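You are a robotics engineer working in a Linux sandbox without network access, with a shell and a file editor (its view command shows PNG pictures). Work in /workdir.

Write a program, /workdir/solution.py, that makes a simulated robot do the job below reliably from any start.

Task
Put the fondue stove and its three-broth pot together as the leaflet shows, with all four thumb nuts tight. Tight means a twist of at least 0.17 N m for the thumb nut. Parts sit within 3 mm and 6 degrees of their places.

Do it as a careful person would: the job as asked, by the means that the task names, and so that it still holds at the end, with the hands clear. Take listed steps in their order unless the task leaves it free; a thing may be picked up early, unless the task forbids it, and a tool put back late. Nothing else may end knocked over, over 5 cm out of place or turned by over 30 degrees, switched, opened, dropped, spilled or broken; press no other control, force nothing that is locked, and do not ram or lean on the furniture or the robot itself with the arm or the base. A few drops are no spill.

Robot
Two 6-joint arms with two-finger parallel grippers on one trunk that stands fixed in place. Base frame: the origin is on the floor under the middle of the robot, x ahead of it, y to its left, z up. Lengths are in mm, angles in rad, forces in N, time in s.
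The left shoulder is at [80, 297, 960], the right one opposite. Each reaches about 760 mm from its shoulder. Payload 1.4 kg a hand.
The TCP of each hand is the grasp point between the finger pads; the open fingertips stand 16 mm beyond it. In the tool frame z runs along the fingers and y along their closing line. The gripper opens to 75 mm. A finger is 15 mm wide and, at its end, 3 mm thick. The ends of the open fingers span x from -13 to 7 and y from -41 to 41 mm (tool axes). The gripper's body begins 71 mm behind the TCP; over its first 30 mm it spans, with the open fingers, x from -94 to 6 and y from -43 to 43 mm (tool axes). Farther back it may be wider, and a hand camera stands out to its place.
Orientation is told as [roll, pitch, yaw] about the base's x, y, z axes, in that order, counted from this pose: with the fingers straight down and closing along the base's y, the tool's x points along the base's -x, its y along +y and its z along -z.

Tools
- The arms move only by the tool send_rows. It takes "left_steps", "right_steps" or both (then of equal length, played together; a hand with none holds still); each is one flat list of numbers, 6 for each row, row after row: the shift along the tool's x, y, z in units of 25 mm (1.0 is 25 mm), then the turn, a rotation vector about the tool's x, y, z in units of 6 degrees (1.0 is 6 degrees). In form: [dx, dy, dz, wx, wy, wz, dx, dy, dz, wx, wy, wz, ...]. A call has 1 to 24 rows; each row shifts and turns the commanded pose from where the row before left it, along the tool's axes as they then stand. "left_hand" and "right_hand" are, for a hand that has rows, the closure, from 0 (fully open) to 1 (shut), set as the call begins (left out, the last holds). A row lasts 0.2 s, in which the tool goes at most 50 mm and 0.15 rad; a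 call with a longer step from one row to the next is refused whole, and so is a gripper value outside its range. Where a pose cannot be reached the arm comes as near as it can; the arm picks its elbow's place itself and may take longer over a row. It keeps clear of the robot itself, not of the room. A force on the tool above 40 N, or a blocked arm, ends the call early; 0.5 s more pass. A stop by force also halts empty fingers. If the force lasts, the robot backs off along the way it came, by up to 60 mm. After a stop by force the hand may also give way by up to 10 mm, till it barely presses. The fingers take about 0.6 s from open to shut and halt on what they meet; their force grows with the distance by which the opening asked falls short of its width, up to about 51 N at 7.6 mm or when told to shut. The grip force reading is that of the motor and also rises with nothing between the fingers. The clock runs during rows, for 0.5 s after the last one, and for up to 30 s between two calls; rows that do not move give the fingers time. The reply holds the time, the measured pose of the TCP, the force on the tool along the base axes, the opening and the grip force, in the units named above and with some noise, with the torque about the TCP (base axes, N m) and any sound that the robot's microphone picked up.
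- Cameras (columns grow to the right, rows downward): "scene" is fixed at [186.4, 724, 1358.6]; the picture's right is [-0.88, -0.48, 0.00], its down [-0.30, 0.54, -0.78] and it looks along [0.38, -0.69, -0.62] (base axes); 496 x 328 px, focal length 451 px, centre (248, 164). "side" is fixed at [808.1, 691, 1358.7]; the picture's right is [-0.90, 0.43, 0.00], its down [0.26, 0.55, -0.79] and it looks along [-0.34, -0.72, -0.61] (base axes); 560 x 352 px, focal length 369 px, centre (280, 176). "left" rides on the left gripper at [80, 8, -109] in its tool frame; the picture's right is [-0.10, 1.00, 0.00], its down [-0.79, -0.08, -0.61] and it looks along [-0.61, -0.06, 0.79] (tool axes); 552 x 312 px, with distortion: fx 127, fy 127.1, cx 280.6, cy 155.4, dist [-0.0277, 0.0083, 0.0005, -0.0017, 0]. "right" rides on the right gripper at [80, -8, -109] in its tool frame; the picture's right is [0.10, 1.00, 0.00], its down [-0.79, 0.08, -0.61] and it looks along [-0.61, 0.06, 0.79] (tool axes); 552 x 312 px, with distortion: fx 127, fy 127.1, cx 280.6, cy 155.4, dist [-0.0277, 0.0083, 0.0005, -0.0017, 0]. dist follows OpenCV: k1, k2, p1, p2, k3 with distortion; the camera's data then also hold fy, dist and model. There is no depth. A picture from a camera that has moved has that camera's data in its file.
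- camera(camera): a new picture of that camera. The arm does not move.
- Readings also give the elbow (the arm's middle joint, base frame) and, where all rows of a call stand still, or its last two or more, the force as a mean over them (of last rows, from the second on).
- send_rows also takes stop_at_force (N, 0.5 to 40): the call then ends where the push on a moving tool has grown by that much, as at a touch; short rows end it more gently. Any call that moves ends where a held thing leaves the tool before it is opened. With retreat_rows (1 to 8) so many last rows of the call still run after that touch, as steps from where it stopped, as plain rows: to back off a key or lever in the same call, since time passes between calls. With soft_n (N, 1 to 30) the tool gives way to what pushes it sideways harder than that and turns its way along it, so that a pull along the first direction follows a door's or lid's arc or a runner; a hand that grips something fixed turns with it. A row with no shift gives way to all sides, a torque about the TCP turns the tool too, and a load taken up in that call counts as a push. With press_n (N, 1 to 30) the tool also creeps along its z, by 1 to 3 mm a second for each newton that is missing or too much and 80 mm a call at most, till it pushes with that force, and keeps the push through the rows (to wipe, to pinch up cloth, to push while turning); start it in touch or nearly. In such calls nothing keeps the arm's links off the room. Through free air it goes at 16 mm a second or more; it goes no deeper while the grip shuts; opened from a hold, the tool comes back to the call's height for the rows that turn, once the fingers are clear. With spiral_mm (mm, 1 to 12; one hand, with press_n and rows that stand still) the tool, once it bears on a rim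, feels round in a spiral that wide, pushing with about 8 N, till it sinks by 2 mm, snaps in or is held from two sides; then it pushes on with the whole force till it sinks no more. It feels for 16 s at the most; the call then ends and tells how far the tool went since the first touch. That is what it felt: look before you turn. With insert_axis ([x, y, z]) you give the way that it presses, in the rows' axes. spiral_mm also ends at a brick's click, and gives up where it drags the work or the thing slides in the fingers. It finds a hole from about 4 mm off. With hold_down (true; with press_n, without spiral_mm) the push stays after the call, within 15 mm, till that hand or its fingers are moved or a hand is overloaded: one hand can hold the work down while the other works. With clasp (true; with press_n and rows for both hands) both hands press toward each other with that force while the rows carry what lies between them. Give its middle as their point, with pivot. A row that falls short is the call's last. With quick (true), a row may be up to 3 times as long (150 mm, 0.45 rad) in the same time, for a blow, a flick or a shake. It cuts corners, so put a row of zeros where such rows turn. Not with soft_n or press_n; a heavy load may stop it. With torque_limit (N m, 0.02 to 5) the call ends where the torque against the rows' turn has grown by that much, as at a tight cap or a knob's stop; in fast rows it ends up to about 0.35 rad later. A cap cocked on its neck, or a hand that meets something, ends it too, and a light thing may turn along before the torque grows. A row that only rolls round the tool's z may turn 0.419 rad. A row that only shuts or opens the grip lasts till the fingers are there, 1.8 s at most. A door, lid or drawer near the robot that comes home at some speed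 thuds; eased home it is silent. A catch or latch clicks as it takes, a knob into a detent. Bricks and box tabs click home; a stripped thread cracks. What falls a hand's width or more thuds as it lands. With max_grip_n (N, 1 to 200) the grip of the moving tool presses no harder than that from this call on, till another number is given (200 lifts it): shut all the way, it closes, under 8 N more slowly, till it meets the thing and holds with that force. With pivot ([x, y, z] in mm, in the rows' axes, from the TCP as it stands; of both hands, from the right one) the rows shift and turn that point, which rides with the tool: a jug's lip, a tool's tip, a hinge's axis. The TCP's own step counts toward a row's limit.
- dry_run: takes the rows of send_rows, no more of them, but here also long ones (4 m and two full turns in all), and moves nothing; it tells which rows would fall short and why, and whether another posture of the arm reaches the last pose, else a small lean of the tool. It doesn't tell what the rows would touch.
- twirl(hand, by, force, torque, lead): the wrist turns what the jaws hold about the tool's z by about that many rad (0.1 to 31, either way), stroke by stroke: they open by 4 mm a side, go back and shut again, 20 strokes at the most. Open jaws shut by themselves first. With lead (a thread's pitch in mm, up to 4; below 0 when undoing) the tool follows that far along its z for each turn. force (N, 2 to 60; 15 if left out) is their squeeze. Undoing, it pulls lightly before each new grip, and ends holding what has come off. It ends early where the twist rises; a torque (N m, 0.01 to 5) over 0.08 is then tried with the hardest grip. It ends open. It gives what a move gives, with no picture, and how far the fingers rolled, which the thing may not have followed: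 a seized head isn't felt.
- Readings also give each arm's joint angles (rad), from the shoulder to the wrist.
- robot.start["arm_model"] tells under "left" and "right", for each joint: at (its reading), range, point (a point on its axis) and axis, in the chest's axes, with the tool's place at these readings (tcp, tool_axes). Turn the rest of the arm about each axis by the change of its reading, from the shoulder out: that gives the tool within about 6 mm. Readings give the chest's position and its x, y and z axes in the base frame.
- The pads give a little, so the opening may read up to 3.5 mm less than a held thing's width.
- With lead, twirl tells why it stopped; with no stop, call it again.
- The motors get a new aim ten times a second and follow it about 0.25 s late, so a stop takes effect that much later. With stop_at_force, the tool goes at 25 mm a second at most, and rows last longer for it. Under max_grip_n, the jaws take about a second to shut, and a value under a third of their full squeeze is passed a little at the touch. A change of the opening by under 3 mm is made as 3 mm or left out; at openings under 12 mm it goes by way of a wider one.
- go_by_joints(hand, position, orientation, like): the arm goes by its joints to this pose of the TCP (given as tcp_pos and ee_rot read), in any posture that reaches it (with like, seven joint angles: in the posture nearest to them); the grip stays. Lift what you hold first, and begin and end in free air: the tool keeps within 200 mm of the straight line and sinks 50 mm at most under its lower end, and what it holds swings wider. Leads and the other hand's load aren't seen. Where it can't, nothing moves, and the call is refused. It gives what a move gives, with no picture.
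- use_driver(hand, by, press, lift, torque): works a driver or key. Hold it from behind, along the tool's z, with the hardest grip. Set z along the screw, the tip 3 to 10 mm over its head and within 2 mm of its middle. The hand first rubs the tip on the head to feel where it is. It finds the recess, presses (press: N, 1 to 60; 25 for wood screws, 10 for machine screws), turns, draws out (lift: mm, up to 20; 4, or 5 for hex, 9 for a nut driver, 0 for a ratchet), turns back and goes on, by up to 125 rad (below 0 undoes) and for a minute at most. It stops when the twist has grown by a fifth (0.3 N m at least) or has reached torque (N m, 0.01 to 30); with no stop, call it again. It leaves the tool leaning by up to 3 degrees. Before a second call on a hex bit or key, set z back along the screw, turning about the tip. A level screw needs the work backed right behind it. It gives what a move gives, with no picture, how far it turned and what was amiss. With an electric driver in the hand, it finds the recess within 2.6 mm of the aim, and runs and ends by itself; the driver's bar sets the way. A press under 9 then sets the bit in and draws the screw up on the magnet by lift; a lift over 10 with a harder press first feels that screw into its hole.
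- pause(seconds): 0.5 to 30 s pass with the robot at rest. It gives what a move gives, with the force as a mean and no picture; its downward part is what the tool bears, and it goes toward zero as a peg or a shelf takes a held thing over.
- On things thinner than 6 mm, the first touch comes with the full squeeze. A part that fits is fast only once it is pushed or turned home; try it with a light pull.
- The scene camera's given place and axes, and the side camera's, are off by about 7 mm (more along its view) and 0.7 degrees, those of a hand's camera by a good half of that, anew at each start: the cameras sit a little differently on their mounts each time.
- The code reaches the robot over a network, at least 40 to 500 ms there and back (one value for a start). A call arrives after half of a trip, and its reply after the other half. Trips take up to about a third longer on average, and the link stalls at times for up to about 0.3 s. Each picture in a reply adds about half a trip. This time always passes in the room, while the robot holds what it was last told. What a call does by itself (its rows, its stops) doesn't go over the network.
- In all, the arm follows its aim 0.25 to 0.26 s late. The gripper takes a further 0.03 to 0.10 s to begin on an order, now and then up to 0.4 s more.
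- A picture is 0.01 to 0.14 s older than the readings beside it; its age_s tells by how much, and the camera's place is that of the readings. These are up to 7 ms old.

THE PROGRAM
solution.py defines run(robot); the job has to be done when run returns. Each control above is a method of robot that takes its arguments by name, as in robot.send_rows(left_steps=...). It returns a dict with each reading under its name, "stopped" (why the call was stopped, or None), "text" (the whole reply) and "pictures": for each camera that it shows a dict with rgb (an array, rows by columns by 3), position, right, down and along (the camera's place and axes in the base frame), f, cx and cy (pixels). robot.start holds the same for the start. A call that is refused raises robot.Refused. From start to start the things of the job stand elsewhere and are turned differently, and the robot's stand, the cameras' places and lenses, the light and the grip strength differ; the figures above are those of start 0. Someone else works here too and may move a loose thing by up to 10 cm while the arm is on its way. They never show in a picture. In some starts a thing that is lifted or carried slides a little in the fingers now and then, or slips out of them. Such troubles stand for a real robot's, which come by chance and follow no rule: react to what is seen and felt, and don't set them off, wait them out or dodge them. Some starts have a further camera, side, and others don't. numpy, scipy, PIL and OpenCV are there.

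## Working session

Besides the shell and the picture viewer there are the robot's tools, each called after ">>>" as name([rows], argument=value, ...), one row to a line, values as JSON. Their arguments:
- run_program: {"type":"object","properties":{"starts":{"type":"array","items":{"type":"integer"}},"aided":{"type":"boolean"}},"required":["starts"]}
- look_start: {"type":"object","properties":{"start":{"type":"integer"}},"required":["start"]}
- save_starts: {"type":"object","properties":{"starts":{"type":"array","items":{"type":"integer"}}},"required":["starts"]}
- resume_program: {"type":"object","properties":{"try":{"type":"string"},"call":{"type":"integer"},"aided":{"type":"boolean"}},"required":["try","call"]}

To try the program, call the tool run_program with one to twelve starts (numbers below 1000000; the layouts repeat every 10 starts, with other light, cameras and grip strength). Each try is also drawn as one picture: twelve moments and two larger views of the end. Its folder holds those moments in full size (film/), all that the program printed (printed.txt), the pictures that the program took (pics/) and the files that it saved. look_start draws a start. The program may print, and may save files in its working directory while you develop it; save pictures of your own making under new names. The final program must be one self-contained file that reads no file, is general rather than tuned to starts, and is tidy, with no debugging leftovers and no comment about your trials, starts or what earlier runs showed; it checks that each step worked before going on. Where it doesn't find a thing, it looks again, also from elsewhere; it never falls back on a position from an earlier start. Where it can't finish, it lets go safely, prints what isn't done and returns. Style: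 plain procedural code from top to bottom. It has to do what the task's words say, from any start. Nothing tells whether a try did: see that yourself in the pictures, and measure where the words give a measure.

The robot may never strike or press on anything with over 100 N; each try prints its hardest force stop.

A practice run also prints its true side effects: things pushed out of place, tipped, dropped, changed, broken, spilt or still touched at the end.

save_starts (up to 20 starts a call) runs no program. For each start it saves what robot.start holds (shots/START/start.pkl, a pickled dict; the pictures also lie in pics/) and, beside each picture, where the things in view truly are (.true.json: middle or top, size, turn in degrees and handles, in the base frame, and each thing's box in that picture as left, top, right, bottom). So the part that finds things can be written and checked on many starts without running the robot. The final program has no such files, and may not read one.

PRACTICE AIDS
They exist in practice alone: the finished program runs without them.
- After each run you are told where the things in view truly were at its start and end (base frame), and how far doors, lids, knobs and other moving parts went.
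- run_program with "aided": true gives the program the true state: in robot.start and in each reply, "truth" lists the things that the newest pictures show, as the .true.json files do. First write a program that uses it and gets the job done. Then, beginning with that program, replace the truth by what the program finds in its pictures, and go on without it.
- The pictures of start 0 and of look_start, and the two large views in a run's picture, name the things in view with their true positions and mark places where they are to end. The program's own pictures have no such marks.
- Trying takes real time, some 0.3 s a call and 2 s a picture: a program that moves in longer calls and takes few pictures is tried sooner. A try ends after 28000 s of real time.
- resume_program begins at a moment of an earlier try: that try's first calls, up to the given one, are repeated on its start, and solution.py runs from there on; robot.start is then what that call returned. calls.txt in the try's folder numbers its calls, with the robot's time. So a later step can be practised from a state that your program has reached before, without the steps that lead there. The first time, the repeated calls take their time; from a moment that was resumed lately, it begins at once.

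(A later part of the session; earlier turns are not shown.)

```bash
cd /workdir; cat src/i_work.py
```

```text
# ---------------------------------------------------------------- handling parts


def state(part):
    return f"{part['kind']} {part['support']:.2f}/{part['shown']:.0f}"


def approach(part, arm, grip, opening):
    """Brings the open fingers round a part, guided by the hand's camera."""
    facts, name = GRIPS[part["kind"]], arm["name"]
    WORLD["tried"].append(pose_of(part) @ grip)
    travel(arm, shifted(pose_of(part) @ grip, UP * 45), opening)
    for height in (min(facts["top"] - facts["low"] + 4, 30), 0):
        before = pose_of(part)
        unsettle(part, doubts(4, 0, 0, 4) if height else doubts(1, 0, 0, 1))
        view = look(name, WIDE)
        regain(part, view, doubts(5, 0, 0, 5))
        note(" hover", state(part), gap(pose_of(part), before)[[0, 1, 5]] * [1, 1, 1 / DEG])
        if absent(part):
            rise(arm, 30)
            look_for(part, arm, view)
            check(False, f"the {part['kind']} was not where it had been")
        check(norm(gap(pose_of(part), before) * LEVER) < 40, f"the {part['kind']} has moved")
        goal = shifted(pose_of(part) @ grip, UP * height)
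        check(solve(arm, goal, arm["angles"])[1] < 1, f"the {part['kind']} is out of reach")
        glide({name: [goal]}, pace=10)
        settle(arm, goal, 2 if height else 1.5, 3)
        check(norm(gap(tool(arm), goal)[:3]) < 6, f"the fingers don't get round the {part['kind']}")
    note(" at", err(inv(grip) @ inv(pose_of(part)) @ tool(arm)))


def grasp(part, arm, grip, opening):
    width = GRIPS[part["kind"]]["width"]
    approach(part, arm, grip, opening)
    set_jaws(arm, 0)
    arm["held"] = arm["width"]
    note(" width", arm["width"], WORLD["reply"][arm["name"] + "_grasp_force"])
    check(max(width - 5, 0.4) < arm["width"] < width + 4, f"the grip on the {part['kind']} is not right")


def look_at_load(arm, slide, droop=0.2):
    """Looks how the held part sits; it may have slid down between the pads, swung in them or drooped to one side."""
    part, pose = arm["load"], tool(arm)
    unsettle(part, slide * np.array([0.3, 0.1, 1, droop * DEG, 1.3 * DEG, 0.3 * DEG]), upright(*pose[:3, 3], bearing(pose[:3, 1]) - 90 * DEG))
    view = look(arm["name"], WIDE if slide > 1 else (4, 3, 2, 2))
    regain(part, view, doubts(3, 4, 6, 4), pose[:3, 3])
    return view


def sunk(part):
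    """How far a part on the stove has to rise to be free of its seat."""
    seat = SEATS[part["kind"]]
    near = norm(middle_of(part)[:2] - middle_of(PARTS[0])[:2]) < 110
    return near * max(0, TABLE + seat["height"] + seat["entry"] - pose_of(part)[2, 3])


def pick(plan):
    """Takes hold of a part as planned and lifts it."""
    part, arm, grip, slant = plan["part"], plan["arm"], plan["grip"], plan.get("slant", 0)
    if "end" in plan:
        reset(part, pose_of(part) @ plan["end"], doubts(4, 0.1, 0.1, 4))
    grasp(part, arm, inv(pose_of(part)) @ swung(part, grip, slant) @ grip, GRIPS[part["kind"]]["opening"] + 40 * abs(slant))
    pose = swung(part, grip, slant)
    aside = (inv(tool(arm)) @ pose @ grip)[1, 3]
    part["offset"] = inv(pose_of(part["carrier"])) @ shifted(pose, -aside * tool(arm)[:3, 1])
    unsettle(part, doubts(1 + 5 * abs(slant), 0.2, 0.5, 1 + 3 * lying(part)))
    regain(part, look(arm["name"], WIDE if lying(part) else (5, 4, 3, 2, 2)), doubts(2, 1, 4, 6), tool(arm)[:3, 3])
    if not on_stove(part):
        part["came_from"] = pose_of(part)
    hand_over(part, arm)
    arm["load"], part["seat"] = part, None
    note(" shut", state(part), err(part["offset"] @ grip))
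    arm["sag_variance"] += (0.3 * DEG) ** 2
    rise(arm, 35 + sunk(part))
    look_at_load(arm, 1.5, 1.5 if "wall" in GRIPS[part["kind"]] else 0.3)
    note(" lifted", state(part), err(part["offset"] @ grip), arm["width"], WORLD["reply"][arm["name"] + "_ft_force"])


def held_at(part, pose, height=0.0):
    """The TCP's pose with the held part so far above a pose."""
    return shifted(pose, UP * height) @ inv(part["offset"])


def sink(arm, place, depth, play):
    """Lowers the held part's foot onto a place in small steps, and on till it is stopped or has gone so deep.

    Below the place it is steered only where it is off by more than the play."""
    foot, owed = pose_of(arm["load"])[:3, 3], 0
    for _ in range(24):
        aside, height = (place - foot)[:2], foot[2] - place[2]
        if owed > 3.2 or height < -depth:
            break
        if height > 0:
            due = creep(arm, foot, np.r_[0.7 * aside, -np.clip(height + 1.8 - 4 * max(0, norm(aside) - 0.5), 0, 1.8)])
        else:
            due = creep(arm, foot, np.r_[0.7 * unit(aside) * np.clip(norm(aside) - play, 0, 1.5), -1.8])
        above, foot = foot, pose_of(arm["load"])[:3, 3]
        owed = 0.75 * owed + (foot - above - due)[2]


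def let_go(arm, opening):
    """Takes the push off the fingers, opens them and lifts them away."""
    glide({arm["name"]: [shifted(tool(arm), UP * 0.3)]}, free=False)
    if arm["load"]:
        hand_over(arm["load"], None)
    arm["load"] = None
    set_jaws(arm, opening)
    arm["sag_variance"] += (0.3 * DEG) ** 2
    rise(arm, 42)


def set_down(arm, spot):
    """Stands or lays the held part at a spot on the table."""
    part = arm["load"]
    travel(arm, held_at(part, spot, 30))
    look_at_load(arm, 1.5)
    glide({arm["name"]: [held_at(part, spot, 5)]}, pace=10)
    settle(arm, held_at(part, spot, 5), 2.5, 1)
    sink(arm, spot[:3, 3] + 8 * UP, 9, 5)
    let_go(arm, GRIPS[part["kind"]]["opening"])
    reset(part, shifted(spot, (pose_of(part) - spot)[:3, 3] * [1, 1, 0]), doubts(3, 0.1, 0.1, 3))
    view = look(arm["name"], WIDE)
    regain(part, view, doubts(5, 0, 0, 5))
    note(" parked", state(part), err(inv(spot) @ pose_of(part)))
    if absent(part):
        look_for(part, arm, view)


def hook(plan):
    """Pulls a hollow part nearer with the fingertips behind its wall."""
    part, arm = plan["part"], plan["arm"]
    pull = gap(plan["goal"], pose_of(part))[:3] * [1, 1, 0]
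    approach(part, arm, plan["grip"], 3)
    press = -5 * UP * (lean_of(plan["grip"]) < 123 * DEG)
    glide({arm["name"]: [shifted(tool(arm), press), shifted(tool(arm), press + 1.1 * pull)]}, pace=5, free=False)
    glide({arm["name"]: [shifted(tool(arm), 40 * UP - 0.1 * pull)]}, pace=10, free=False)
    set_jaws(arm, 75)
    look_for(part, arm, look(arm["name"], WIDE))


def stretch_at(places):
    """How far the arms have to reach for the farthest rod, with the base at each of the places."""
    reaches = [norm(places[..., None, :2] + CORNERS - arm["points"][0, :2]) for arm in ARMS.values()]
    return 0.8 * np.min(reaches, 0).max(-1) + 0.2 * np.mean(reaches, (0, -1))


def draw_base():
    """Pulls the base a little nearer by its front rods, if its back rods are hard to reach and the way is free."""
    base, loaded = PARTS[0], list(filter(on_stove, PARTS))
    place, edge = pose_of(base)[:3, 3], apply(pose_of(base), SKINS["base"][SKINS["base"][:, 2] == 0])
    if stretch_at(place) < 635 or WORLD["draws"] > 2:
        return
    shifts = lattice((-42, -30), (0, 30), 3)
    shifts = shifts[norm(shifts) < 43] + (WORLD["first_place"] - place) * [1, 1, 0]
    swept = edge + np.multiply.outer([0.3, 0.65, 1], shifts)[:, :, None]
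    room = room_round(swept.reshape(-1, 3), *loaded).reshape(swept.shape[:3]).min((0, 2))
    gains = (stretch_at(place) - stretch_at(place + shifts)) * (room > 7)
    goal, grips = upright(*place + shifts[gains.argmax()]), {}
    for name, side in SIDES.items() if gains.max() > 15 else ():
        holds = shifted(HOLDS["base"], (-67, 67 * side, 0))
        cost = pick_costs(base, holds)[name] + pose_costs(ARMS[name], goal @ holds, 30, known_parts(*loaded), base, 45)
        cost[side * np.sin(COURSES) > -0.3] = np.inf
        if np.isfinite(cost.min()):
            grips[name] = best_of(holds, cost)
    if len(grips) < 2:
        return
    note("draw base", f"{stretch_at(place):.0f}", err(pose_of(base)), shifts[gains.argmax()])
    WORLD["draws"] += 1
    for name, grip in grips.items():
        grasp(base, ARMS[name], grip, GRIPS["base"]["opening"])
    start = pose_of(base)
    before = {name: tool(arm) for name, arm in ARMS.items()}
    glide({name: [goal @ inv(start) @ pose] for name, pose in before.items()}, pace=4, free=False)
    moved = np.mean([gap(tool(arm), before[name])[:3] for name, arm in ARMS.items()], 0)
    base["offset"] = shifted(start, moved * [1, 1, 0])
    unsettle(base, doubts(4, 0, 0, 2))
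    for arm in ARMS.values():
        let_go(arm, GRIPS["base"]["opening"])
        regain(base, look(arm["name"], WIDE), doubts(5, 0, 0, 3))
    note(" drawn", state(base), moved, err(pose_of(base)))


# ---------------------------------------------------------------- putting the stove together

# Where a part is tried in turn, in mm along and across the camera's line of sight.
AIMS = [(0, 0), (2, 0), (-2, 0), (0, 1.5), (0, -1.5), (4, 0), (-4, 0)]


def look_at_stove(arm, doubt):
    """Looks where the base has slid to, and how the held part sits."""
    base, before = PARTS[0], pose_of(PARTS[0])
    unsettle(base, doubts(doubt, 0, 0, doubt / 2.5))
    view = look_at_load(arm, min(doubt / 2, 1.5)) if arm["load"] else look(arm["name"], WIDE)
    regain(base, view, doubts(5, 0, 0, 3))
    if base["shown"] > 30 and absent(base):
        find_near(base, [view])
        check(base["found"] and norm(gap(pose_of(base), before) * LEVER) < 30, "the base has moved")
    return view


def is_in(part, seat, slack):
    """Whether the foot of a part is all round inside the mouth of its seat, and within so many mm of its axis."""
    off, entry = gap(pose_of(part), place_of(seat)), seat["entry"]
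    depth = entry - seat["bevel"] - off[2] - min(entry / 12, 1) * seat["rim"] * norm(off[3:5])
    return norm(off[:2]) < slack and depth > min(3.5, 0.5 * entry)


def astray(part, seat):
    """Whether a part lies too far off or too much aslant for a small spiral to find its seat."""
    off = gap(pose_of(part), place_of(seat))
    return norm(off[:2]) > 5.5 or norm(off[3:5]) > 6 * DEG


def take_as_in(part, seat):
    """Takes in that the foot of a part lies on the axis of its seat."""
    believe(part, place_of(seat), doubts(seat["play"] + 0.5, 1e3, 1e3, 1e3), named(seat["on"])[0])


def where(part, seat):
    return state(part), gap(pose_of(part), shifted(place_of(seat), UP * seat["entry"])) / [1, 1, 1, DEG, DEG, DEG]


def feed_in(arm, seat, aim):
    """Lowers the held part into the mouth of its seat, feeling round where it meets the rim. Tells whether it went in."""
    part, entry = arm["load"], seat["entry"]
    settle(arm, held_at(part, place_of(seat), entry + 10), 1.3, 3)
    look_at_stove(arm, 1)
    settle(arm, held_at(part, place_of(seat), entry + 9), 1.6, 2)
    sight = bearing(pose_of(part)[:3, 3] - pose_of(CAMERAS[arm["name"]])[:3, 3])
    mouth = place_of(seat)[:3, 3] + rot(UP * sight) @ np.r_[np.multiply(aim, 1 + seat["bevel"] / 3), entry + 1]
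    note("  above", *where(part, seat))
    sink(arm, mouth, 1 + min(entry, 8) + 1.5 * seat["bevel"], seat["play"] + seat["bevel"])
    note("  sunk", *where(part, seat))
    look_at_stove(arm, 1 + seat["bevel"] / 2)
    note(" probe", *where(part, seat))
    if is_in(part, seat, 5.5) or astray(part, seat) or seat["bevel"]:
        return is_in(part, seat, 5.5)
    feel_round(arm)
    note("  felt", *where(part, seat))
    unsettle(PARTS[0], doubts(4, 0, 0, 2))
    if is_in(part, seat, 13):
        take_as_in(part, seat)
    look_at_stove(arm, 2.5)
    note(" spiral", *where(part, seat), state(PARTS[0]), err(pose_of(PARTS[0]))[[0, 1, 5]])
    return is_in(part, seat, 9)


def lower(arm, seat):
    """Lets the held part down in its seat to just above its place. Tells whether it went without catching."""
    part, rest = arm["load"], 0.08 * seat["entry"]
    for stride in (15 if seat["bevel"] else 45, 45, 45, 45):
        height = gap(pose_of(part), place_of(seat))[2]
        if height < rest + 2:
            break
        take_as_in(part, seat)
        glide({arm["name"]: [held_at(part, place_of(seat), max(rest, height - stride))]}, pace=7, free=False)
        if height > 15:
            look_at_stove(arm, 1.5)
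        note("  lower", *where(part, seat), WORLD["reply"][arm["name"] + "_ft_force"])
        if seat["bevel"] and (absent(part) or astray(part, seat)):
            return False
    return True


def centre(arm, seat):
    """Draws the held part in its seat toward the stove's axis."""
    take_as_in(arm["load"], seat)
    for _ in range(2):
        foot = pose_of(arm["load"])[:3, 3]
        shift = apply(pose_of(PARTS[0]), seat["offset"][:3, 3]) + 0.5 * UP - foot
        if norm(shift * [1, 1, 0.4]) > 0.7:
            creep(arm, foot, np.clip(shift * [0.8, 0.8, 1], -3, [3, 3, 0]))
    note("  centred", *where(arm["load"], seat))


def insert(arm, seat):
    """Gets the held part into its seat; where it catches, it is lifted and tried close by. Tells whether it is down."""
    part = arm["load"]
    for aim in AIMS:
        if feed_in(arm, seat, aim) and lower(arm, seat):
            down = gap(pose_of(part), place_of(seat))[2] < 0.08 * seat["entry"] + 5
            if down and KINDS[part["kind"]]["count"] == 1:
                centre(arm, seat)
            return down
        glide({arm["name"]: [shifted(tool(arm), UP * (10 + sunk(part)))]}, pace=5, free=False)
        look_at_stove(arm, 3)
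    check(False, f"the {part['kind']} doesn't go into its seat")


def sits(part, seat):
    """Whether a part showed in its seat in the last picture."""
    off = gap(pose_of(part), place_of(seat))
    turn = abs(off[5]) if KINDS[part["kind"]]["period"] else 0
    return (part["shown"] > 4 and part["support"] > 0.35 and norm(off[:2]) < 5 and turn < 4 * DEG
            and abs(off[2]) < 2.8 and norm(off[3:5]) < min(5 * DEG, 2.4 / seat["rim"]))


def put(arm, seat):
    """Carries the held part to its seat, lets it down and makes sure that it sits there."""
    part, base = arm["load"], PARTS[0]
    travel(arm, held_at(part, place_of(seat), seat["entry"] + 18))
    look_at_stove(arm, 3)
    note(" over", state(part), state(base), err(inv(place_of(seat)) @ pose_of(part)))
    down = insert(arm, seat)
    let_go(arm, GRIPS[part["kind"]]["opening"])
    hand_over(part, base)
    if down:
        unsettle(part, doubts(3, 9, 3, 0))
        believe(part, place_of(seat), doubts(1, 0.1, 0.1, 1e3), base)
    for side in (0, 1, -1):
        unsettle(part, doubts(1, 1.5, 1.5, 2))
        if side:
            go_aside(arm, middle_of(part), side)
        view = look_at_stove(arm, 1.5 + abs(side))
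        regain(part, view, doubts(4, 4 if down else 10, 4, 4))
        note(" left", state(part), gap(pose_of(part), place_of(seat)) / [1, 1, 1, DEG, DEG, DEG], state(base), err(pose_of(base))[[0, 1, 5]])
        if sits(part, seat):
            believe(part, place_of(seat), doubts(seat["play"], 0.3, 0.2, 1e3), named(seat["on"])[0])
            part.update(seat=seat, turned=0)
            return
    if absent(part):
        look_for(part, arm, view)
    check(False, f"the {part['kind']} doesn't sit in its place")


def look_at_nut(arm, nut):
    """Looks how far down its rod a nut is, and seeks it if it isn't there."""
    unsettle(nut, doubts(0, 0.5, 0, 0))
    view = look_at_stove(arm, 2)
    note("  seen", f"{nut['turned']:.1f}", state(nut), err(nut["offset"])[:3], state(PARTS[0]), err(pose_of(PARTS[0]))[[0, 1, 5]])
    if absent(nut) and nut["turned"] < 2:
        rise(arm, 40)
        regain(nut, look_at_stove(arm, 3), doubts(1, 2, 1, 0))
        if absent(nut):
            nut["seat"] = None
            look_for(nut, arm, view)
        check(False, "a nut doesn't show on its rod")


def arc(nut, grip, start, end, step):
    """The TCP's poses as it goes clockwise round a nut, from the angle start to end, sinking a little."""
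    angles = np.linspace(start, end, int(abs(end - start) / step) + 2)[1:]
    return [turning_pose(nut) @ upright(0, 0, 0.5 - 0.5 * angle, -angle) @ grip for angle in angles]


def tighten(nut):
    """Runs a nut down its thread, stroke by stroke, till its twist stops slow strokes again and again."""
    plan = best_strokes(nut)
    check(np.isfinite(plan["cost"]), "no hand can turn a nut")
    arm, grip, name = plan["arm"], plan["grip"], plan["arm"]["name"]
    note("tighten", name, f"span {plan['span'] / DEG:.0f} tilt {180 - lean_of(grip) / DEG:.0f} cost {plan['cost']:.1f}")
    WORLD["tried"].append(turning_pose(nut) @ grip)
    travel(arm, shifted(turning_pose(nut) @ grip, UP * 33), 38)
    unseen, angle, stops = np.inf, 0, 0
    while stops < (3 if nut["turned"] > 5.5 else 6):
        check(nut["turned"] < 10, "a nut doesn't get tight")
        if unseen > 100 * DEG or stops:
            look_at_nut(arm, nut)
            unseen = 0
        way_back = arc(nut, grip, angle, 0, 7.5 * DEG)
        glide({name: way_back}, pace=40 if angle else 10)
        settle(arm, way_back[-1], 2, 3)
        check(norm(gap(tool(arm), way_back[-1])[:3]) < 5, "the fingers don't get round a nut")
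        set_jaws(arm, 20 if nut["turned"] < 5.5 else 0)
        check(21 < arm["width"] < 29, "the fingers miss a nut")
        before, step = tool(arm), 1.5 if stops else 4 if nut["turned"] > 5.5 else 7
        twist = TWIST if nut["turned"] < 7.5 else SLIPPING_TWIST
        stopped = glide({name: arc(nut, grip, 0, plan["span"], step * DEG)}, pace=40, free=False, torque_limit=twist)
        angle = -gap(tool(arm), before)[5]
        note("  stroke", f"{angle / DEG:.0f}", arm["width"], WORLD["reply"][name + "_grasp_force"], WORLD["reply"][name + "_moment"][2], WORLD["reply"][name + "_ft_force"])
        stops = (stops + 1 if angle < 25 * DEG else 1) if stopped else 0
        unseen += angle
        nut["turned"] += angle / (2 * np.pi)
        nut["offset"][2, 3] = max(nut["offset"][2, 3] - angle / (2 * np.pi), NUT_DOWN)
        set_jaws(arm, 38)
    rise(arm, 40)
    look_at_nut(arm, nut)
    note(" tight", f"{nut['turned']:.2f}", state(nut), err(nut["offset"])[:3])
    check(nut["offset"][2, 3] < NUT_DOWN + 2.5, "a nut is stuck on its thread")


def advance(seat):
    """Does the next thing toward filling a seat: fits a part, or first makes that possible."""
    parts = [part for part in named(seat["kind"]) if part["found"] and not part["seat"]]
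    parts = [part for part in parts if on_stove(part)] or [part for part in parts if not lying(part)] or parts
    check(parts, f"no {seat['kind']} is to be seen")
    plan = best_move(parts, seat)
    if plan["cost"] > 14:
        plan = cheapest([plan, best_clearing(parts, seat)])
    check(np.isfinite(plan["cost"]), f"no grip takes the {seat['kind']} to its place")
    note(plan["move"], plan["part"]["kind"], plan["goal"][:2, 3], plan["arm"]["name"], f"cost {plan['cost']:.1f} tilt {180 - lean_of(plan['grip']) / DEG:.0f}", f"slant {plan['slant'] / DEG:.0f}" if "slant" in plan else "")
    if plan["move"] == "hook":
        hook(plan)
    elif plan["move"] == "park":
        pick(plan)
        set_down(plan["arm"], plan["goal"])
    else:
        seat["offset"] = inv(pose_of(PARTS[0])) @ frame(apply(pose_of(PARTS[0]), seat["offset"][:3, 3]), plan["goal"][:3, :3])
        pick(plan)
        put(plan["arm"], seat)


def free_hands():
    """Puts down what is still held, looks for what has slipped out, and takes the fingers away from the parts."""
    for arm in ARMS.values():
        part = arm["load"]
        if holding(arm):
            rise(arm, 20 + sunk(part))
            set_down(arm, best_parking(arm))
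        elif part:
            hand_over(part, None)
            arm["load"], part["found"] = None, False
            rise(arm, 40)
            set_jaws(arm, 75)
            look_for(part, arm, look(arm["name"], WIDE))
        elif arm["opening"] < 75 and tool(arm)[2, 3] < TABLE + 240:
            let_go(arm, max(arm["opening"], min(arm["width"] + 16, 75)))


def filled_by(seat):
    return next((part for part in PARTS if part["seat"] is seat and part["found"]), None)


def fill(seat):
    """Gets a seat filled, and a nut tight, in spite of mishaps. Tells whether that worked."""
    calm = True
    for _ in range(14):
        try:
            if not calm:
                free_hands()
            review()
            search()
            calm = True
            if not any(leg["seat"] for leg in named("leg")):
                draw_base()
            if not filled_by(seat):
                advance(seat)
            if filled_by(seat):
                if seat["kind"] == "nut":
                    tighten(filled_by(seat))
                WORLD["tried"].clear()
                return True
        except Exception as trouble:
            print(f"Trouble with the {seat['kind']}: {trouble}")
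            note("TROUBLE", trouble, "" if isinstance(trouble, RuntimeError) else _tb.format_exc()[-600:])
            calm = False
    return False


def list_seats():
    return [{"bevel": 0, **facts, "kind": kind, "done": False, "offset": upright(*spot, facts["height"], facts.get("yaw", 0))}
            for kind, facts in SEATS.items() for spot in (CORNERS if KINDS[kind]["count"] > 1 else [(0, 0)])]


def assemble():
    for seat in WORLD["seats"]:
        seat["done"] = seat["done"] or fill(seat)
        if not seat["done"]:
            break
```

```bash
cd /workdir; cat src/h_survey.py src/e_track.py
```

```text
# ---------------------------------------------------------------- looking about

# Where the left and the right hand look from: x, y, z, course and tilt in degrees.
STATIONS = [((390, 220, 1000, -15, 25), (390, -260, 1000, 15, 25)),
            ((430, 330, 930, 5, 22), (430, -100, 930, 10, 22)),
            ((560, 240, 930, -5, 32), (560, -290, 930, -10, 32)),
            ((430, 80, 930, -15, 22), (380, -320, 930, -20, 18)),
            ((290, 270, 940, 0, 5), (290, -130, 940, 10, 5))]
PLAINEST_FIRST = [("base", "pot", "ring"), ("tin", "cover", "cup", "leg"), ("dish", "guard", "snuffer", "nut", "divider")]
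WIDE = (7, 6, 5, 4, 3, 2, 2)


def look(name, reaches=(5, 4, 3, 2, 2)):
    view = take_view(name)
    digest(view, reaches)
    for part in known_parts():
        if part["shown"] > 12 and norm(middle_of(part) - view["pose"][:3, 3]) > 130:
            part["missed"] = (part["missed"] + (part["support"] < 0.15)) * (part["support"] < 0.4)
    return view


def missing(*kinds):
    return [part for part in named(*(kinds or KINDS)) if not part["found"]]


def survey():
    """Finds all the parts, and learns meanwhile how the arms' readings err."""
    for kind, facts in KINDS.items():
        for _ in range(facts["count"]):
            part = {"kind": kind, "shape": SHAPES[kind], "carrier": None, "offset": np.eye(4), "found": False, "seat": None}
            PARTS.append(enlist(part, np.zeros(6)))
    views = []
    for places in STATIONS:
        glide({name: [station(*place)] for name, place in zip(SIDES, places)})
        for name in SIDES:
            view = take_view(name)
            if not views:
                find(named("ring", "tin", "cover", "leg", "base"), [view], "sure", 60)
            elif len(views) == 1:
                align(view)
            digest(view, WIDE)
            views.append(view)
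        if len(views) == 2:
            find(missing("base", "pot", "cup"), recall(views), "sure", 8)
    for kinds in PLAINEST_FIRST:
        find(named(*kinds), recall(views))
    points = np.concatenate([apply(pose_of(part), SKINS[part["kind"]]) for part in known_parts()])
    WORLD.update(patch=(points.min(0), points.max(0)), hull=ConvexHull(points[:, :2]).equations)
    note("survey", " ".join(f"{p['kind'][:3]}{p['score'] * 100:.0f}" for p in PARTS))


def absent(part):
    """Whether the last picture should have shown a part and didn't."""
    return part["shown"] > 4 and part["support"] < 0.3


def regain(part, view, doubt, pivot=None):
    """Where a part fits a view badly, tries whether it has shifted or turned by more than its edges can be followed."""
    if not part["found"] or part["shown"] < 4 or part["support"] > 0.7:
        return
    support, cov, items = part["support"], WORLD["cov"].copy(), [dict(item) for item in WORLD["items"]]
    pivot, dice = frame(middle_of(part) if pivot is None else pivot), np.random.default_rng(0)
    for scale in (1, 0.5, 0.25):
        things = scene_for(view)
        edges = expected_edges(view, things, [k for k, thing in enumerate(things) if thing is part], 4)
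        moves = nudged(pivot, dice.normal(size=(1500, 6)) * doubt * scale) @ inv(pivot)
        points = edges["world"][:, None, None] @ np.swapaxes(moves[:, :3, :3], 1, 2)
        strength = edge_strength(view, edges, project(view, points[:, :, 0] + moves[:, :3, 3]), 1 + scale)
        best = moves[(edges["worth"] @ np.clip(strength, 0, 0.25)).argmax()]
        part["offset"] = inv(pose_of(part["carrier"])) @ best @ pose_of(part)
    unsettle(part, doubt / 2, pivot)
    digest(view, (3, 2, 2))
    note("  regain", part["kind"], f"{support:.2f} {part['support']:.2f}")
    if part["support"] < support + 0.12:
        WORLD["cov"] = cov
        for item, before in zip(WORLD["items"], items):
            item.update(before)
        move_view(view, pose_of(view["camera"]))


def find_near(part, views):
    """Seeks a part on the table round the place where it was."""
    place = middle_of(part)[:2]
    find([part], views, "sure", patch=(place - 140, place + 140), fallen=True)
    note("  find near", part["kind"], f"{part['score']:.2f}", middle_of(part)[:2] - place, f"lean {lean_of(pose_of(part)) / DEG:.0f}")
    if part["found"]:
        digest(views[-1])


def go_aside(arm, place, side):
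    """Takes a hand to where its camera sees a place from above and from one side."""
    away = (place - arm["points"][0]) * [1, 1, 0]
    course = bearing(away) + side * 25 * DEG
    tallest = max(apply(pose_of(part), SKINS[part["kind"]])[:, 2].max() for part in known_parts())
    spot = arm["points"][0] + unit(away) * np.clip(norm(away), 380, 630) - 70 * heading(course)
    poses = frame(np.r_[spot[:2], tallest + 55], aimed(course, TILTS))
    travel(arm, best_of(poses, strain(arm, poses) + 3 * TILTS), 75)


def look_for(part, arm, *views):
    """Seeks a part round the place where it was, in the given views and in two more."""
    place, views, part["found"] = middle_of(part), list(views), False
    for side in (1, -1):
        go_aside(arm, place, side)
        views.append(look(arm["name"], WIDE))
    find_near(part, views)


def review():
    """Follows up the loose parts that have failed to show in several pictures."""
    for part in known_parts(PARTS[0]):
        if not part["carrier"] and part["missed"] > 2:
            note("  review", part["kind"], middle_of(part))
            look_for(part, min(ARMS.values(), key=lambda arm: norm(middle_of(part) - arm["points"][0])))


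def search():
    """Looks all over the table for the parts whose places aren't known."""
    views = []
    for places in STATIONS:
        for name, place in zip(SIDES, places):
            if missing():
                travel(ARMS[name], station(*place), 75)
                views.append(look(name, WIDE))
        if missing():
            parts = missing()
            find(parts, recall(views), "likely" if places is STATIONS[-1] else "sure", fallen=True)
            note("  search", [(part["kind"], round(part["score"], 2), middle_of(part).round().tolist()) for part in parts])

# ---------------------------------------------------------------- where things are
# One Kalman filter holds the arms' errors, the cameras' mounts and the parts. Each camera and part
# has an offset from its carrier: the room (None), an arm or the stove's base.

PLAY = np.array([1.5, 1.5, 1.5, 0.3 * DEG, 0.3 * DEG, 0.3 * DEG])
CAMERAS = {}
PARTS = []


def doubts(across, height, lean, yaw):
    return np.array([across, across, height, lean * DEG, lean * DEG, yaw * DEG])


def enlist(item, doubt):
    size = len(WORLD["cov"])
    item["slot"] = np.arange(size, size + len(doubt))
    WORLD["cov"] = np.pad(WORLD["cov"], (0, len(doubt)))
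    WORLD["items"].append(item)
    loosen(item, doubt)
    return item


def loosen(item, doubt):
    WORLD["cov"][item["slot"], item["slot"]] += np.square(doubt)


def unsettle(part, doubt, about=None):
    """Adds to the doubt of a part's pose; it is told in the axes of about, or in upright ones at the part's middle."""
    about = frame(middle_of(part)) if about is None else about
    spread = inv(adjoint(pose_of(part))) @ adjoint(about) * doubt
    WORLD["cov"][np.ix_(part["slot"], part["slot"])] += spread @ spread.T


def reset(part, pose, doubt):
    """Forgets what was known of a part; it now rests in the room at about this pose."""
    part.update(carrier=None, offset=pose, found=True, missed=0)
    WORLD["cov"][part["slot"]] = WORLD["cov"][:, part["slot"]] = 0
    unsettle(part, doubt)


def pose_of(item):
    if item is None:
        return np.eye(4)
    return tool(item) if "joints" in item else pose_of(item["carrier"]) @ item["offset"]


def middle_of(part):
    return apply(pose_of(part), part["shape"][0]["middle"])


def motion_of(item):
    """How the item moves with each of the filter's unknowns."""
    if item is None:
        return np.zeros((6, len(WORLD["cov"])))
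    motion = motion_of(item.get("carrier"))
    if "joints" in item:
        _, points, axes = forward(item, item["angles"] + item["errors"])
        motion[:, item["slot"][:6]] = np.hstack([np.cross(points, axes), axes]).T
    if "slot" in item:
        motion[:, item["slot"][-6:]] += adjoint(pose_of(item))
    return motion


def correct(step):
    for item in WORLD["items"]:
        own = step[item["slot"]]
        key = "play" if "joints" in item else "offset"
        item[key] = item[key] @ frame(own[-6:-3], rot(own[-3:]))
        if "joints" in item:
            item["errors"] = item["errors"] + own[:6]


def age_play(arm, least=0.01):
    """What the pictures told of an arm's play holds only near where they were taken."""
    pose = forward(arm, arm["angles"])[0]
    kept = (1 - least) * np.exp(-(norm(gap(pose, arm["seen_at"]) * LEVER) / 300) ** 2)
    arm["seen_at"] = pose
    arm["play"] = frame(kept * arm["play"][:3, 3], rot(kept * rotvec(arm["play"])))
    WORLD["cov"][arm["slot"][6:]] *= kept
    WORLD["cov"][:, arm["slot"][6:]] *= kept
    loosen(arm, np.r_[np.zeros(6), PLAY * np.sqrt(1 - kept ** 2)])


def hand_over(item, carrier):
    """From now on the item moves with this carrier."""
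    pose = pose_of(item)
    change = np.eye(len(WORLD["cov"]))
    change[item["slot"]] += inv(adjoint(pose)) @ (motion_of(item["carrier"]) - motion_of(carrier))
    WORLD["cov"] = change @ WORLD["cov"] @ change.T
    item.update(carrier=carrier, offset=inv(pose_of(carrier)) @ pose)


def believe(item, pose, doubt, seen_from=None):
    """Takes in that the item is at a pose, or appears there to a camera, within a doubt in its own axes."""
    now = pose_of(item)
    step = inv(now) @ pose
    slopes = inv(adjoint(now)) @ (motion_of(item) - motion_of(seen_from))
    gain = WORLD["cov"] @ slopes.T @ inv(slopes @ WORLD["cov"] @ slopes.T + np.diag(np.square(doubt)))
    WORLD["cov"] -= gain @ slopes @ WORLD["cov"]
    correct(gain @ np.r_[step[:3, 3], rotvec(step)])


def start_tracking(start):
    WORLD.update(cov=np.zeros((0, 0)), items=[])
    CAMERAS.clear()
    PARTS.clear()
    for arm in ARMS.values():
        arm["seen_at"] = tool(arm)
        enlist(arm, np.r_[np.full(6, 1.6 * DEG), PLAY])
    for name, picture in start["pictures"].items():
        arm = ARMS.get(name)
        offset = inv(pose_of(arm)) @ make_view(picture)["pose"]
        CAMERAS[name] = enlist({"name": name, "carrier": arm, "offset": offset, "mount": offset},
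                               doubts(2.7, 5.5, 0.25, 0.25) if arm else doubts(5, 10, 0.5, 0.5))


def fingers_of(arm):
    offsets = {side: frame((0, side * arm["width"] / 2, 0)) for side in (-1, 1)}
    return [{"kind": "finger", "carrier": arm, "shape": FINGERS[side], "offset": offset, "pose": tool(arm) @ offset}
            for side, offset in offsets.items()]


def blinds_of(arm, own):
    """Rough shapes of an arm that hide what lies behind them."""
    blinds = [{"shape": HAND, "pose": tool(arm)}]
    if own:
        return blinds
    blinds += [{"shape": FINGER_BLINDS[side], "pose": finger["pose"]} for side, finger in zip((-1, 1), fingers_of(arm))]
    joints = forward(arm, arm["angles"] + arm["errors"])[1]
    for start, end in zip(joints[:-1], joints[1:]):
        axis = unit(end - start)
        side = unit(np.cross(axis, [0.3, 0.9, 0.1]))
        link = lathe([(0, -45), (52, -45), (52, norm(end - start) + 45), (0, norm(end - start) + 45)], ["blind"] * 3)
        blinds.append({"shape": [link], "pose": frame(start, np.column_stack([side, np.cross(axis, side), axis]))})
    return blinds


def take_view(name):
    camera = CAMERAS[name]
    view = make_view(WORLD["robot"].camera(camera=name)["pictures"][name])
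    arm = camera["carrier"]
    if arm:
        view["angles"] = arm["angles"] = inverse(arm, view["pose"] @ inv(camera["mount"]), arm["angles"])[0]
        age_play(arm)
    view.update(camera=camera, pose=pose_of(camera), fingers=fingers_of(arm) if arm else [],
                blinds=[blind for other in ARMS.values() for blind in blinds_of(other, other is arm)])
    return view


def move_view(view, pose):
    """Gives a view a better camera pose; what hides things from it goes along."""
    for blind in view["blinds"]:
        blind["pose"] = pose @ inv(view["pose"]) @ blind["pose"]
    for finger in view["fingers"]:
        finger["pose"] = pose @ inv(view["camera"]["offset"]) @ finger["offset"]
    view["pose"] = pose


def scene_for(view):
    """The parts whose places are known, with their poses brought up to date, and the camera's own fingers."""
    parts = [part for part in PARTS if part["found"]]
    for part in parts:
        part["pose"] = pose_of(part)
    return parts + view["fingers"]


def evidence(edges, misses, weights):
    """The normal equations that a thing's edges give for its motion; a common shift or swelling counts little."""
    slopes = np.column_stack([edges["slope"], np.cross(edges["world"], edges["slope"]),
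                              edges["normal"], edges["outward"], misses])
    sums = slopes.T @ (slopes * weights[:, None])
    bias = np.diag([0.12, 0.12, 0.25]) ** 2
    sums -= sums[:, 6:9] @ inv(sums[6:9, 6:9] + inv(bias)) @ sums[6:9]
    return sums[:6, :6], sums[:6, 9]


def digest(view, reaches=(5, 4, 3, 2, 2)):
    """Fits all that is known to the edges in a picture. Notes for each part how much of it showed as expected."""
    size = len(WORLD["cov"])
    total = np.zeros(size)
    for reach in reaches:
        things = scene_for(view)
        edges = expected_edges(view, things, range(len(things)))
        misses, weights = match_edges(view, edges, reach)
        robust = weights / (1 + (misses / (0.25 * reach)) ** 2) / 0.8 ** 2
        matrix, vector, camera = np.zeros((size, size)), np.zeros(size), motion_of(view["camera"])
        for k, thing in enumerate(things):
            own = edges["thing"] == k
            worth = edges["worth"][own]
            thing["shown"] = worth.sum()
            thing["support"] = (worth * (weights[own] > 0.3 * worth) * (abs(misses[own]) < 1)).sum() / max(worth.sum(), 1e-9)
            if own.sum() > 5 and (reach > 2 or thing["support"] > 0.35):
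                square, line = evidence({key: value[own] for key, value in edges.items()}, misses[own], robust[own])
                motion = motion_of(thing) - camera
                matrix += motion.T @ square @ motion
                vector += motion.T @ line
        cov = np.linalg.solve(np.eye(size) + WORLD["cov"] @ matrix, WORLD["cov"])
        step = cov @ (vector + matrix @ total) - total
        correct(step)
        total += step
        move_view(view, pose_of(view["camera"]))
    WORLD["cov"] = (cov + cov.T) / 2
```

```bash
cd /workdir; cat src/f_find.py src/d_arm.py
```

```text
# ---------------------------------------------------------------- finding parts

STANDING = upright(0, 0, TABLE)
LYING = frame((-40, 0, TABLE + 11), rot((0, 90 * DEG, 0)))


def shades(colours, table):
    """Log brightness against the table's, and two hues that do not depend on the light."""
    return np.concatenate([np.log((colours[..., :1] + 8) / (table + 8)), colours[..., 1:] / (colours[..., :1] + 12)], -1)


def prepare(view):
    """Works out how like each look each pixel is, and how far the view is free of the known things."""
    if "likeness" not in view:
        seen = shades(view["tones"], np.percentile(view["tones"][..., 0], 75))
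        off = np.sum(((seen[:, :, None] - shades(TONES, 160)) / SPREADS) ** 2, -1)
        view["likeness"] = (1 / (1 + off ** 2 / 4)).astype(np.float32)
    pixels = np.stack(np.meshgrid(*(np.arange(0, size + 3, 4) for size in view["size"])), -1)
    depth, _, owner = trace(scene_for(view) + view["blinds"], view["pose"][:3, 3], rays(view, pixels.reshape(-1, 2)))
    view["free"] = np.where(owner < 0, 1e4, depth).reshape(pixels.shape[:2])


def rate(view, shape, pose, shifts):
    """How well a view shows the shape at the pose under each of the shifts, and how much the view counts there."""
    eye = view["pose"][:3, 3]
    scores, counts = np.zeros(len(shifts)), np.zeros(len(shifts))
    places = apply(pose, shape[0]["middle"]) + shifts
    tiles = np.where(within(view, project(view, places), 4), np.round(unit(places - eye) * 4) @ [1, 10, 100], np.nan)
    for tile in np.unique(tiles[np.isfinite(tiles)]):
        own = np.flatnonzero(tiles == tile)
        middle = shifts[own[np.argmin(norm(shifts[own] - shifts[own].mean(0)))]]
        edges = expected_edges({**view, "blinds": []}, [{"shape": shape, "pose": shifted(pose, middle)}], [0])
        total = edges["worth"].sum()
        if total < 2:
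            continue
        picks = np.searchsorted(np.cumsum(edges["worth"]), (np.arange(28) + 0.5) / 28 * total)
        edges = {key: value[picks] for key, value in edges.items()}
        points = edges["world"] + (shifts[own] - middle)[:, None]
        pixels = project(view, points)
        sides = [np.clip(np.round(pixels + k * edges["normal"]).astype(int), 0, view["size"] - 1) for k in (-1.6, 1.6)]
        low, high = (view["tones"][side[..., 1], side[..., 0]] for side in sides)
        strength = contrast((high - low) / (25 + (high[..., :1] + low[..., :1]) / 2), edges["change"], edges["vague"])
        like = [view["likeness"][side[..., 1], side[..., 0], look] for side, look in zip(sides, edges["looks"].T)]
        like = np.where(edges["outward"] > 0, like[0], np.where(edges["outward"] < 0, like[1], np.minimum(*like))) \
            * (0.5 + 0.5 * np.minimum(*like))
        cells = (sides[0] + 2) // 4
        open_ = within(view, pixels) & (view["free"][cells[..., 1], cells[..., 0]] > norm(points - eye) - 5)
        shown = np.clip((strength - 0.03) / 0.17, 0, 1) * (0.25 + 0.75 * like)
        scores[own] = (shown * open_).sum(1) / np.maximum(open_.sum(1), 1)
        counts[own] = open_.mean(1) ** 2 * min(1.0, total / 15) * (300 / max(norm(places[own[0]] - eye), 200))
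    return scores, counts


def vote(views, shape, pose, shifts):
    scores, counts = np.array([rate(view, shape, pose, shifts) for view in views]).swapaxes(0, 1)
    return (scores * counts).sum(0) / (counts.sum(0) + 0.12 * len(views) ** 0.7)


def lattice(low, high, step):
    """Level shifts on a grid."""
    x, y = np.meshgrid(np.arange(low[0], high[0] + 0.01, step), np.arange(low[1], high[1] + 0.01, step))
    return np.stack([x.ravel(), y.ravel(), np.zeros(x.size)], 1)


def yaws_of(period, step):
    return np.arange(-period / 2, period / 2, step) * DEG if period else [0]


def seek(part, views, low, high, rest, period):
    """Yields again and again the best score and pose that are left for a part in the attitude rest."""
    foot, body = KINDS[part["kind"]]["foot"], part["shape"][:1]
    plain = "profile" in body[0] and lean_of(rest) < 0.1
    shifts = lattice(low, high, 4)
    scores = np.max([vote(views, body, upright(0, 0, 0, yaw) @ rest, shifts) for yaw in yaws_of(0 if plain else period, 12)], 0)
    while True:
        for other in PARTS:
            if other["found"] and abs(pose_of(other)[2, 3] - rest[2, 3]) < 14:
                scores[norm(shifts[:, :2] - middle_of(other)[:2]) < foot + KINDS[other["kind"]]["foot"] - 6] = 0
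        best, left = (0.0, rest), scores.copy()
        for _ in range(5):
            peak, rough = shifts[left.argmax()], left.max()
            if rough <= 0.7 * best[0]:
                break
            left[norm(shifts - peak) < 20] = 0
            near = peak + lattice((-4, -4), (4, 4), 4 / 3)
            rough = vote(views, body, rest, near).max() if plain else rough
            for yaw in yaws_of(period, 5):
                pose = upright(0, 0, 0, yaw) @ rest
                fine = (vote(views, part["shape"], pose, near) + rough) / 2
                if fine.max() > best[0]:
                    best = fine.max(), shifted(pose, near[fine.argmax()])
        yield best


def named(*kinds):
    return [part for kind in kinds for part in PARTS if part["kind"] == kind]


def align(view):
    """Turns a camera's believed pose by some degrees, until the known parts fall on their images."""
    parts = [thing for thing in scene_for(view) if thing["kind"] != "finger"]
    edges = expected_edges(view, parts + view["fingers"], range(len(parts)), 5)
    edges = {key: value[edges["worth"] == 1] for key, value in edges.items()}
    steps = np.arange(-9, 10) * DEG
    turns = np.array([(0, 0, 0, x, y, z) for x in steps for y in steps for z in steps])
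    poses = nudged(view["pose"], turns[norm(turns) < 9.5 * DEG])
    pixels = np.stack([project(view, edges["world"], pose) for pose in poses], 1)
    best = poses[np.clip(edge_strength(view, edges, pixels, 2.0), 0, 0.4).sum(0).argmax()]
    believe(view["camera"], best, doubts(8, 8, 1.5, 1.5), parts[0])
    move_view(view, pose_of(view["camera"]))


def find(parts, views, least="likely", doubt=3, patch=ROOM, fallen=False):
    """Seeks parts on a patch of the table in all the views together; fallen lets a leg lie on its side."""
    riders = [other for other in PARTS if other["found"] and any(other["carrier"] is part for part in parts)]
    for part in parts + riders:
        part["found"] = False
    for view in views if parts else ():
        prepare(view)
    seekers = {part["kind"]: [seek(part, views, *patch, STANDING, KINDS[part["kind"]]["period"])]
               + [seek(part, views, *patch, LYING, 180)] * (fallen and part["kind"] == "leg") for part in parts}
    for part in parts:
        part["score"], pose = max((next(seeker) for seeker in seekers[part["kind"]]), key=lambda pair: pair[0])
        if part["score"] > KINDS[part["kind"]]["likely" if riders else least]:
            reset(part, pose, doubts(doubt, 0.02, 0.01, 4))
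            part["seat"] = None
    for rider in riders:
        rider["found"] = True


def recall(views):
    """Gives earlier views the camera poses that fit all that is known now."""
    for view in views:
        arm = view["camera"]["carrier"]
        move_view(view, forward(arm, view["angles"] + arm["errors"])[0] @ view["camera"]["offset"])
    return views

# ---------------------------------------------------------------- arms

JOINTS = [0, 1, 3, 4, 5, 6]
LEVER = np.array([1, 1, 1, 200, 200, 200.0])
SIDES = {"left": 1, "right": -1}
DEAD_BANDS = np.array([0.05, 0.32, 0.1, 0.65, 0.35, 0.45]) * DEG  # how far friction holds each joint back
SCATTER = np.array([0.08, 0.15, 0.3, 0.25, 0.2, 0.2]) * DEG  # how far off its forecast a joint comes to rest
WORLD = {}
ARMS = {}


def make_arm(start, name):
    model = start["arm_model"][name]
    chest = frame(start["chest position"], squared(start["chest axes"]))
    points = apply(chest, model["point"])[JOINTS]
    axes = unit(np.array(model["axis"])[JOINTS] @ chest[:3, :3].T)
    twists = np.zeros((6, 4, 4))
    for twist, point, axis in zip(twists, points, axes):
        twist[:3, :3], twist[:3, 3] = skew(axis), np.cross(point, axis)
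    at = np.array(model["at"])[JOINTS]
    return {"name": name, "points": points, "axes": axes, "joints": twists, "at": at,
            "range": np.array(model["range"])[JOINTS].T, "tool": chest @ frame(model["tcp"], squared(model["tool_axes"])),
            "angles": at.copy(), "opening": 75, "load": None, "errors": np.zeros(6), "play": np.eye(4),
            "told": None, "way": np.zeros(6), "sag": np.zeros(6), "sag_variance": np.full(6, (0.3 * DEG) ** 2)}


def forward(arm, angles):
    """The TCP's pose and the joints' points and axes, for one set of joint angles or many."""
    pose, points, axes = np.eye(4) * np.ones(np.shape(angles)[:-1] + (1, 1)), [], []
    for k, twist in enumerate(arm["joints"]):
        points.append(pose[..., :3, :3] @ arm["points"][k] + pose[..., :3, 3])
        axes.append(pose[..., :3, :3] @ arm["axes"][k])
        turn = (angles[..., k] - arm["at"][k])[..., None, None]
        pose = pose @ (np.eye(4) + np.sin(turn) * twist + (1 - np.cos(turn)) * twist @ twist)
    return pose @ arm["tool"], np.stack(points, -2), np.stack(axes, -2)


def inverse(arm, poses, guess=None, rounds=25):
    """The joint angles for TCP poses, and by how many mm they miss."""
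    angles = np.ones(poses.shape[:-2] + (1,)) * (arm["at"] if guess is None else guess)
    if guess is None:
        turn = bearing(poses[..., :3, 3] - 240 * poses[..., :3, 2] - arm["points"][0])
        angles[..., 0] += wrap(turn - bearing(arm["points"][3] - arm["points"][0])) * arm["axes"][0, 2]
    for _ in range(rounds):
        pose, points, axes = forward(arm, angles)
        turn = np.cross(pose[..., :3, :3], poses[..., :3, :3], axis=-2).sum(-1) / 2
        miss = np.concatenate([poses[..., :3, 3] - pose[..., :3, 3], turn], -1) * LEVER
        if norm(miss).max() < 0.005:
            break
        slopes = np.concatenate([np.cross(axes, pose[..., None, :3, 3] - points), axes], -1) * LEVER
        step = np.linalg.solve(slopes @ np.swapaxes(slopes, -1, -2) + 30 * np.eye(6), slopes @ miss[..., None])[..., 0]
        angles = np.clip(angles + step / np.maximum(1, np.abs(step).max(-1, keepdims=True) / 0.3), *arm["range"])
    return angles, norm(miss)


def tool(arm, angles=None):
    """Where the TCP truly is, as far as the pictures have told."""
    return forward(arm, (arm["angles"] if angles is None else angles) + arm["errors"])[0] @ arm["play"]


def solve(arm, poses, guess=None):
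    """The joint readings at which the TCP truly has these poses, and by how many mm they miss."""
    angles, miss = inverse(arm, poses @ inv(arm["play"]), guess)
    return angles - arm["errors"], miss


def take_readings(reply):
    WORLD["reply"] = reply
    for name, arm in ARMS.items():
        axes = Rotation.from_euler("xyz", reply[name + "_ee_rot"]).as_matrix() @ FINGERS_DOWN
        arm["angles"] = inverse(arm, frame(reply[name + "_tcp_pos"], axes), np.array(reply[name + "_joint angles"])[JOINTS])[0]
        arm["width"] = reply[name + "_gripper_width"]


def commanded(arm):
    """The pose that the robot was last told to hold. After a stop that isn't known, and a move by the joints sets it anew."""
    if arm["told"] is None:
        robot, name = WORLD["robot"], arm["name"]
        arm["told"], arm["way"] = forward(arm, arm["angles"] + arm["sag"])[0], np.zeros(6)
        turn = Rotation.from_matrix(arm["told"][:3, :3] @ FINGERS_DOWN.T).as_euler("xyz")
        try:
            take_readings(robot.go_by_joints(hand=name, position=arm["told"][:3, 3].tolist(), orientation=turn.tolist(),
                                             like=WORLD["reply"][name + "_joint angles"]))
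        except robot.Refused:
            arm["told"] = forward(arm, arm["angles"])[0]
    return arm["told"]


def rows_along(arm, orders):
    """The rows that command an arm to one set of joint angles after the other."""
    rows, pose = [], commanded(arm)
    for ahead in forward(arm, orders)[0]:
        step = inv(pose) @ ahead
        row = np.r_[step[:3, 3], rotvec(step)]
        row /= max(1, norm(row[:3]) / 49, norm(row[3:]) / 0.148)
        pose = pose @ frame(row[:3], rot(row[3:]))
        rows += np.r_[row[:3] / 25, row[3:] / (6 * DEG)].tolist()
    arm["told"] = pose
    return rows


def orders_for(arm, track):
    """The joint angles to command for a track: each joint has to run ahead by what its load and its friction cost."""
    orders, steps = [], np.diff(np.vstack([arm["angles"], track]), axis=0)
    commanded(arm)
    for angles, step in zip(track, steps):
        arm["way"] = np.clip(arm["way"] + step / (0.04 * DEG), -1, 1)
        orders.append(angles + arm["sag"] + DEAD_BANDS * arm["way"])
    return np.array(orders)


def learn_sag(arm, travel):
    """Refines, after a move in free air, how far each joint sags under its load."""
    lag = inverse(arm, arm["told"], arm["angles"])[0] - arm["angles"] - arm["sag"]
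    moved = np.abs(travel) > 0.15 * DEG
    surprise = lag - np.where(moved, DEAD_BANDS * arm["way"], np.clip(lag, -DEAD_BANDS, DEAD_BANDS))
    arm["sag_variance"] += (0.4 * SCATTER) ** 2 + (0.004 * norm(travel)) ** 2
    gain = arm["sag_variance"] / (arm["sag_variance"] + SCATTER ** 2)
    arm["sag"] += gain * np.clip(surprise, -2 * DEG, 2 * DEG)
    arm["sag_variance"] *= 1 - gain * moved


def holding(arm):
    return arm["load"] is not None and abs(arm["width"] - arm["held"]) < max(0.6 * arm["held"], 0.5)


def play(orders, opening=None, **options):
    """Commands arms through their lists of joint angles. Tells whether a limit on torque ended the move."""
    count = max(map(len, orders.values())) + 1
    for first in range(0, count, 24):
        for name, angles in orders.items():
            numbers = np.minimum(np.arange(first, min(first + 24, count)), len(angles) - 1)
            options[name + "_steps"] = rows_along(ARMS[name], angles[numbers])
            if opening is not None:
                ARMS[name]["opening"] = opening
                options[name + "_hand"] = 1 - opening / 75
        reply = WORLD["robot"].send_rows(**options)
        take_readings(reply)
        for name in orders if reply["stopped"] or "out of reach" in reply["text"] else ():
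            ARMS[name]["told"] = None
        for name in orders:
            check(not ARMS[name]["load"] or holding(ARMS[name]), f"a part slipped out of the {name} hand")
        if reply["stopped"]:
            check("torque" in reply["stopped"], reply["stopped"])
            return True
    return False


def between(poses, pace):
    """Poses along straight lines through the given ones, at most pace mm apart; a turn counts at a lever."""
    steps = []
    for start, end in zip(poses[:-1], poses[1:]):
        step = gap(end, start)
        count = int(max(norm(step[:3]), 280 * norm(step[3:])) / pace) + 1
        steps.append(nudged(start, np.outer(np.arange(1, count + 1) / count, step)))
    return np.concatenate(steps)


def follow(tracks, free=True, **options):
    """Leads hands from where they are along tracks of joint angles; free tells that they touch nothing."""
    before = {name: ARMS[name]["angles"] for name in tracks}
    stopped = play({name: orders_for(ARMS[name], track) for name, track in tracks.items()}, **options)
    for name, angles in before.items():
        if free and ARMS[name]["told"] is not None:
            learn_sag(ARMS[name], ARMS[name]["angles"] - angles)
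    return stopped


def glide(goals, pace=30, **options):
    """Moves hands, each through its list of poses."""
    return follow({name: solve(ARMS[name], between([tool(ARMS[name])] + list(poses), pace), ARMS[name]["angles"])[0]
                   for name, poses in goals.items()}, **options)


def settle(arm, goal, slack, tries=4):
    """Brings the TCP to a pose in small steps, till it is within so many mm of it."""
    for _ in range(tries):
        if norm(gap(goal, tool(arm)) * [1, 1, 0.5, 60, 60, 60]) < slack:
            break
        glide({arm["name"]: [goal]}, pace=8)


def creep(arm, point, shift):
    """Shifts a point that rides with the hand by a few mm, and tells how far it should have gone.

    Only the first three joints turn, as they stick least, and the shoulder never turns back upward."""
    order = inverse(arm, commanded(arm), arm["angles"])[0]
    _, points, axes = forward(arm, arm["angles"] + arm["errors"])
    slopes, weights = np.cross(axes[:3], point - points[:3]), np.array([1, 1, 0.1])
    down = -np.sign(slopes[1, 2])
    for _ in range(2):
        step = np.linalg.solve(slopes * weights @ slopes.T + 100 * np.eye(3), slopes * weights @ shift)
        slopes[1] *= step[1] * down >= 0
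    order[:3] += step
    order[1] += (down - arm["way"][1]) * DEAD_BANDS[1]
    arm["way"][1] = down
    play({arm["name"]: order[None]})
    return step @ slopes


def feel_round(arm):
    """Lets the robot press the held part lightly on a rim and feel round in a spiral for the way in."""
    rows = {arm["name"] + "_steps": [0.0] * 12}
    take_readings(WORLD["robot"].send_rows(**rows, press_n=2, spiral_mm=4, insert_axis=(-tool(arm)[2, :3]).tolist()))
    arm["told"] = None
    check(holding(arm), f"a part slipped out of the {arm['name']} hand")


def set_jaws(arm, opening):
    arm["opening"] = opening
    reply = WORLD["robot"].send_rows(**{arm["name"] + "_steps": [0.0] * 6, arm["name"] + "_hand": 1 - opening / 75})
    take_readings(reply)
    if reply["stopped"]:
        arm["told"] = None


def connect(robot):
    WORLD.clear()
    WORLD["robot"] = robot
    for name in SIDES:
        ARMS[name] = make_arm(robot.start, name)
    take_readings(robot.start)
```

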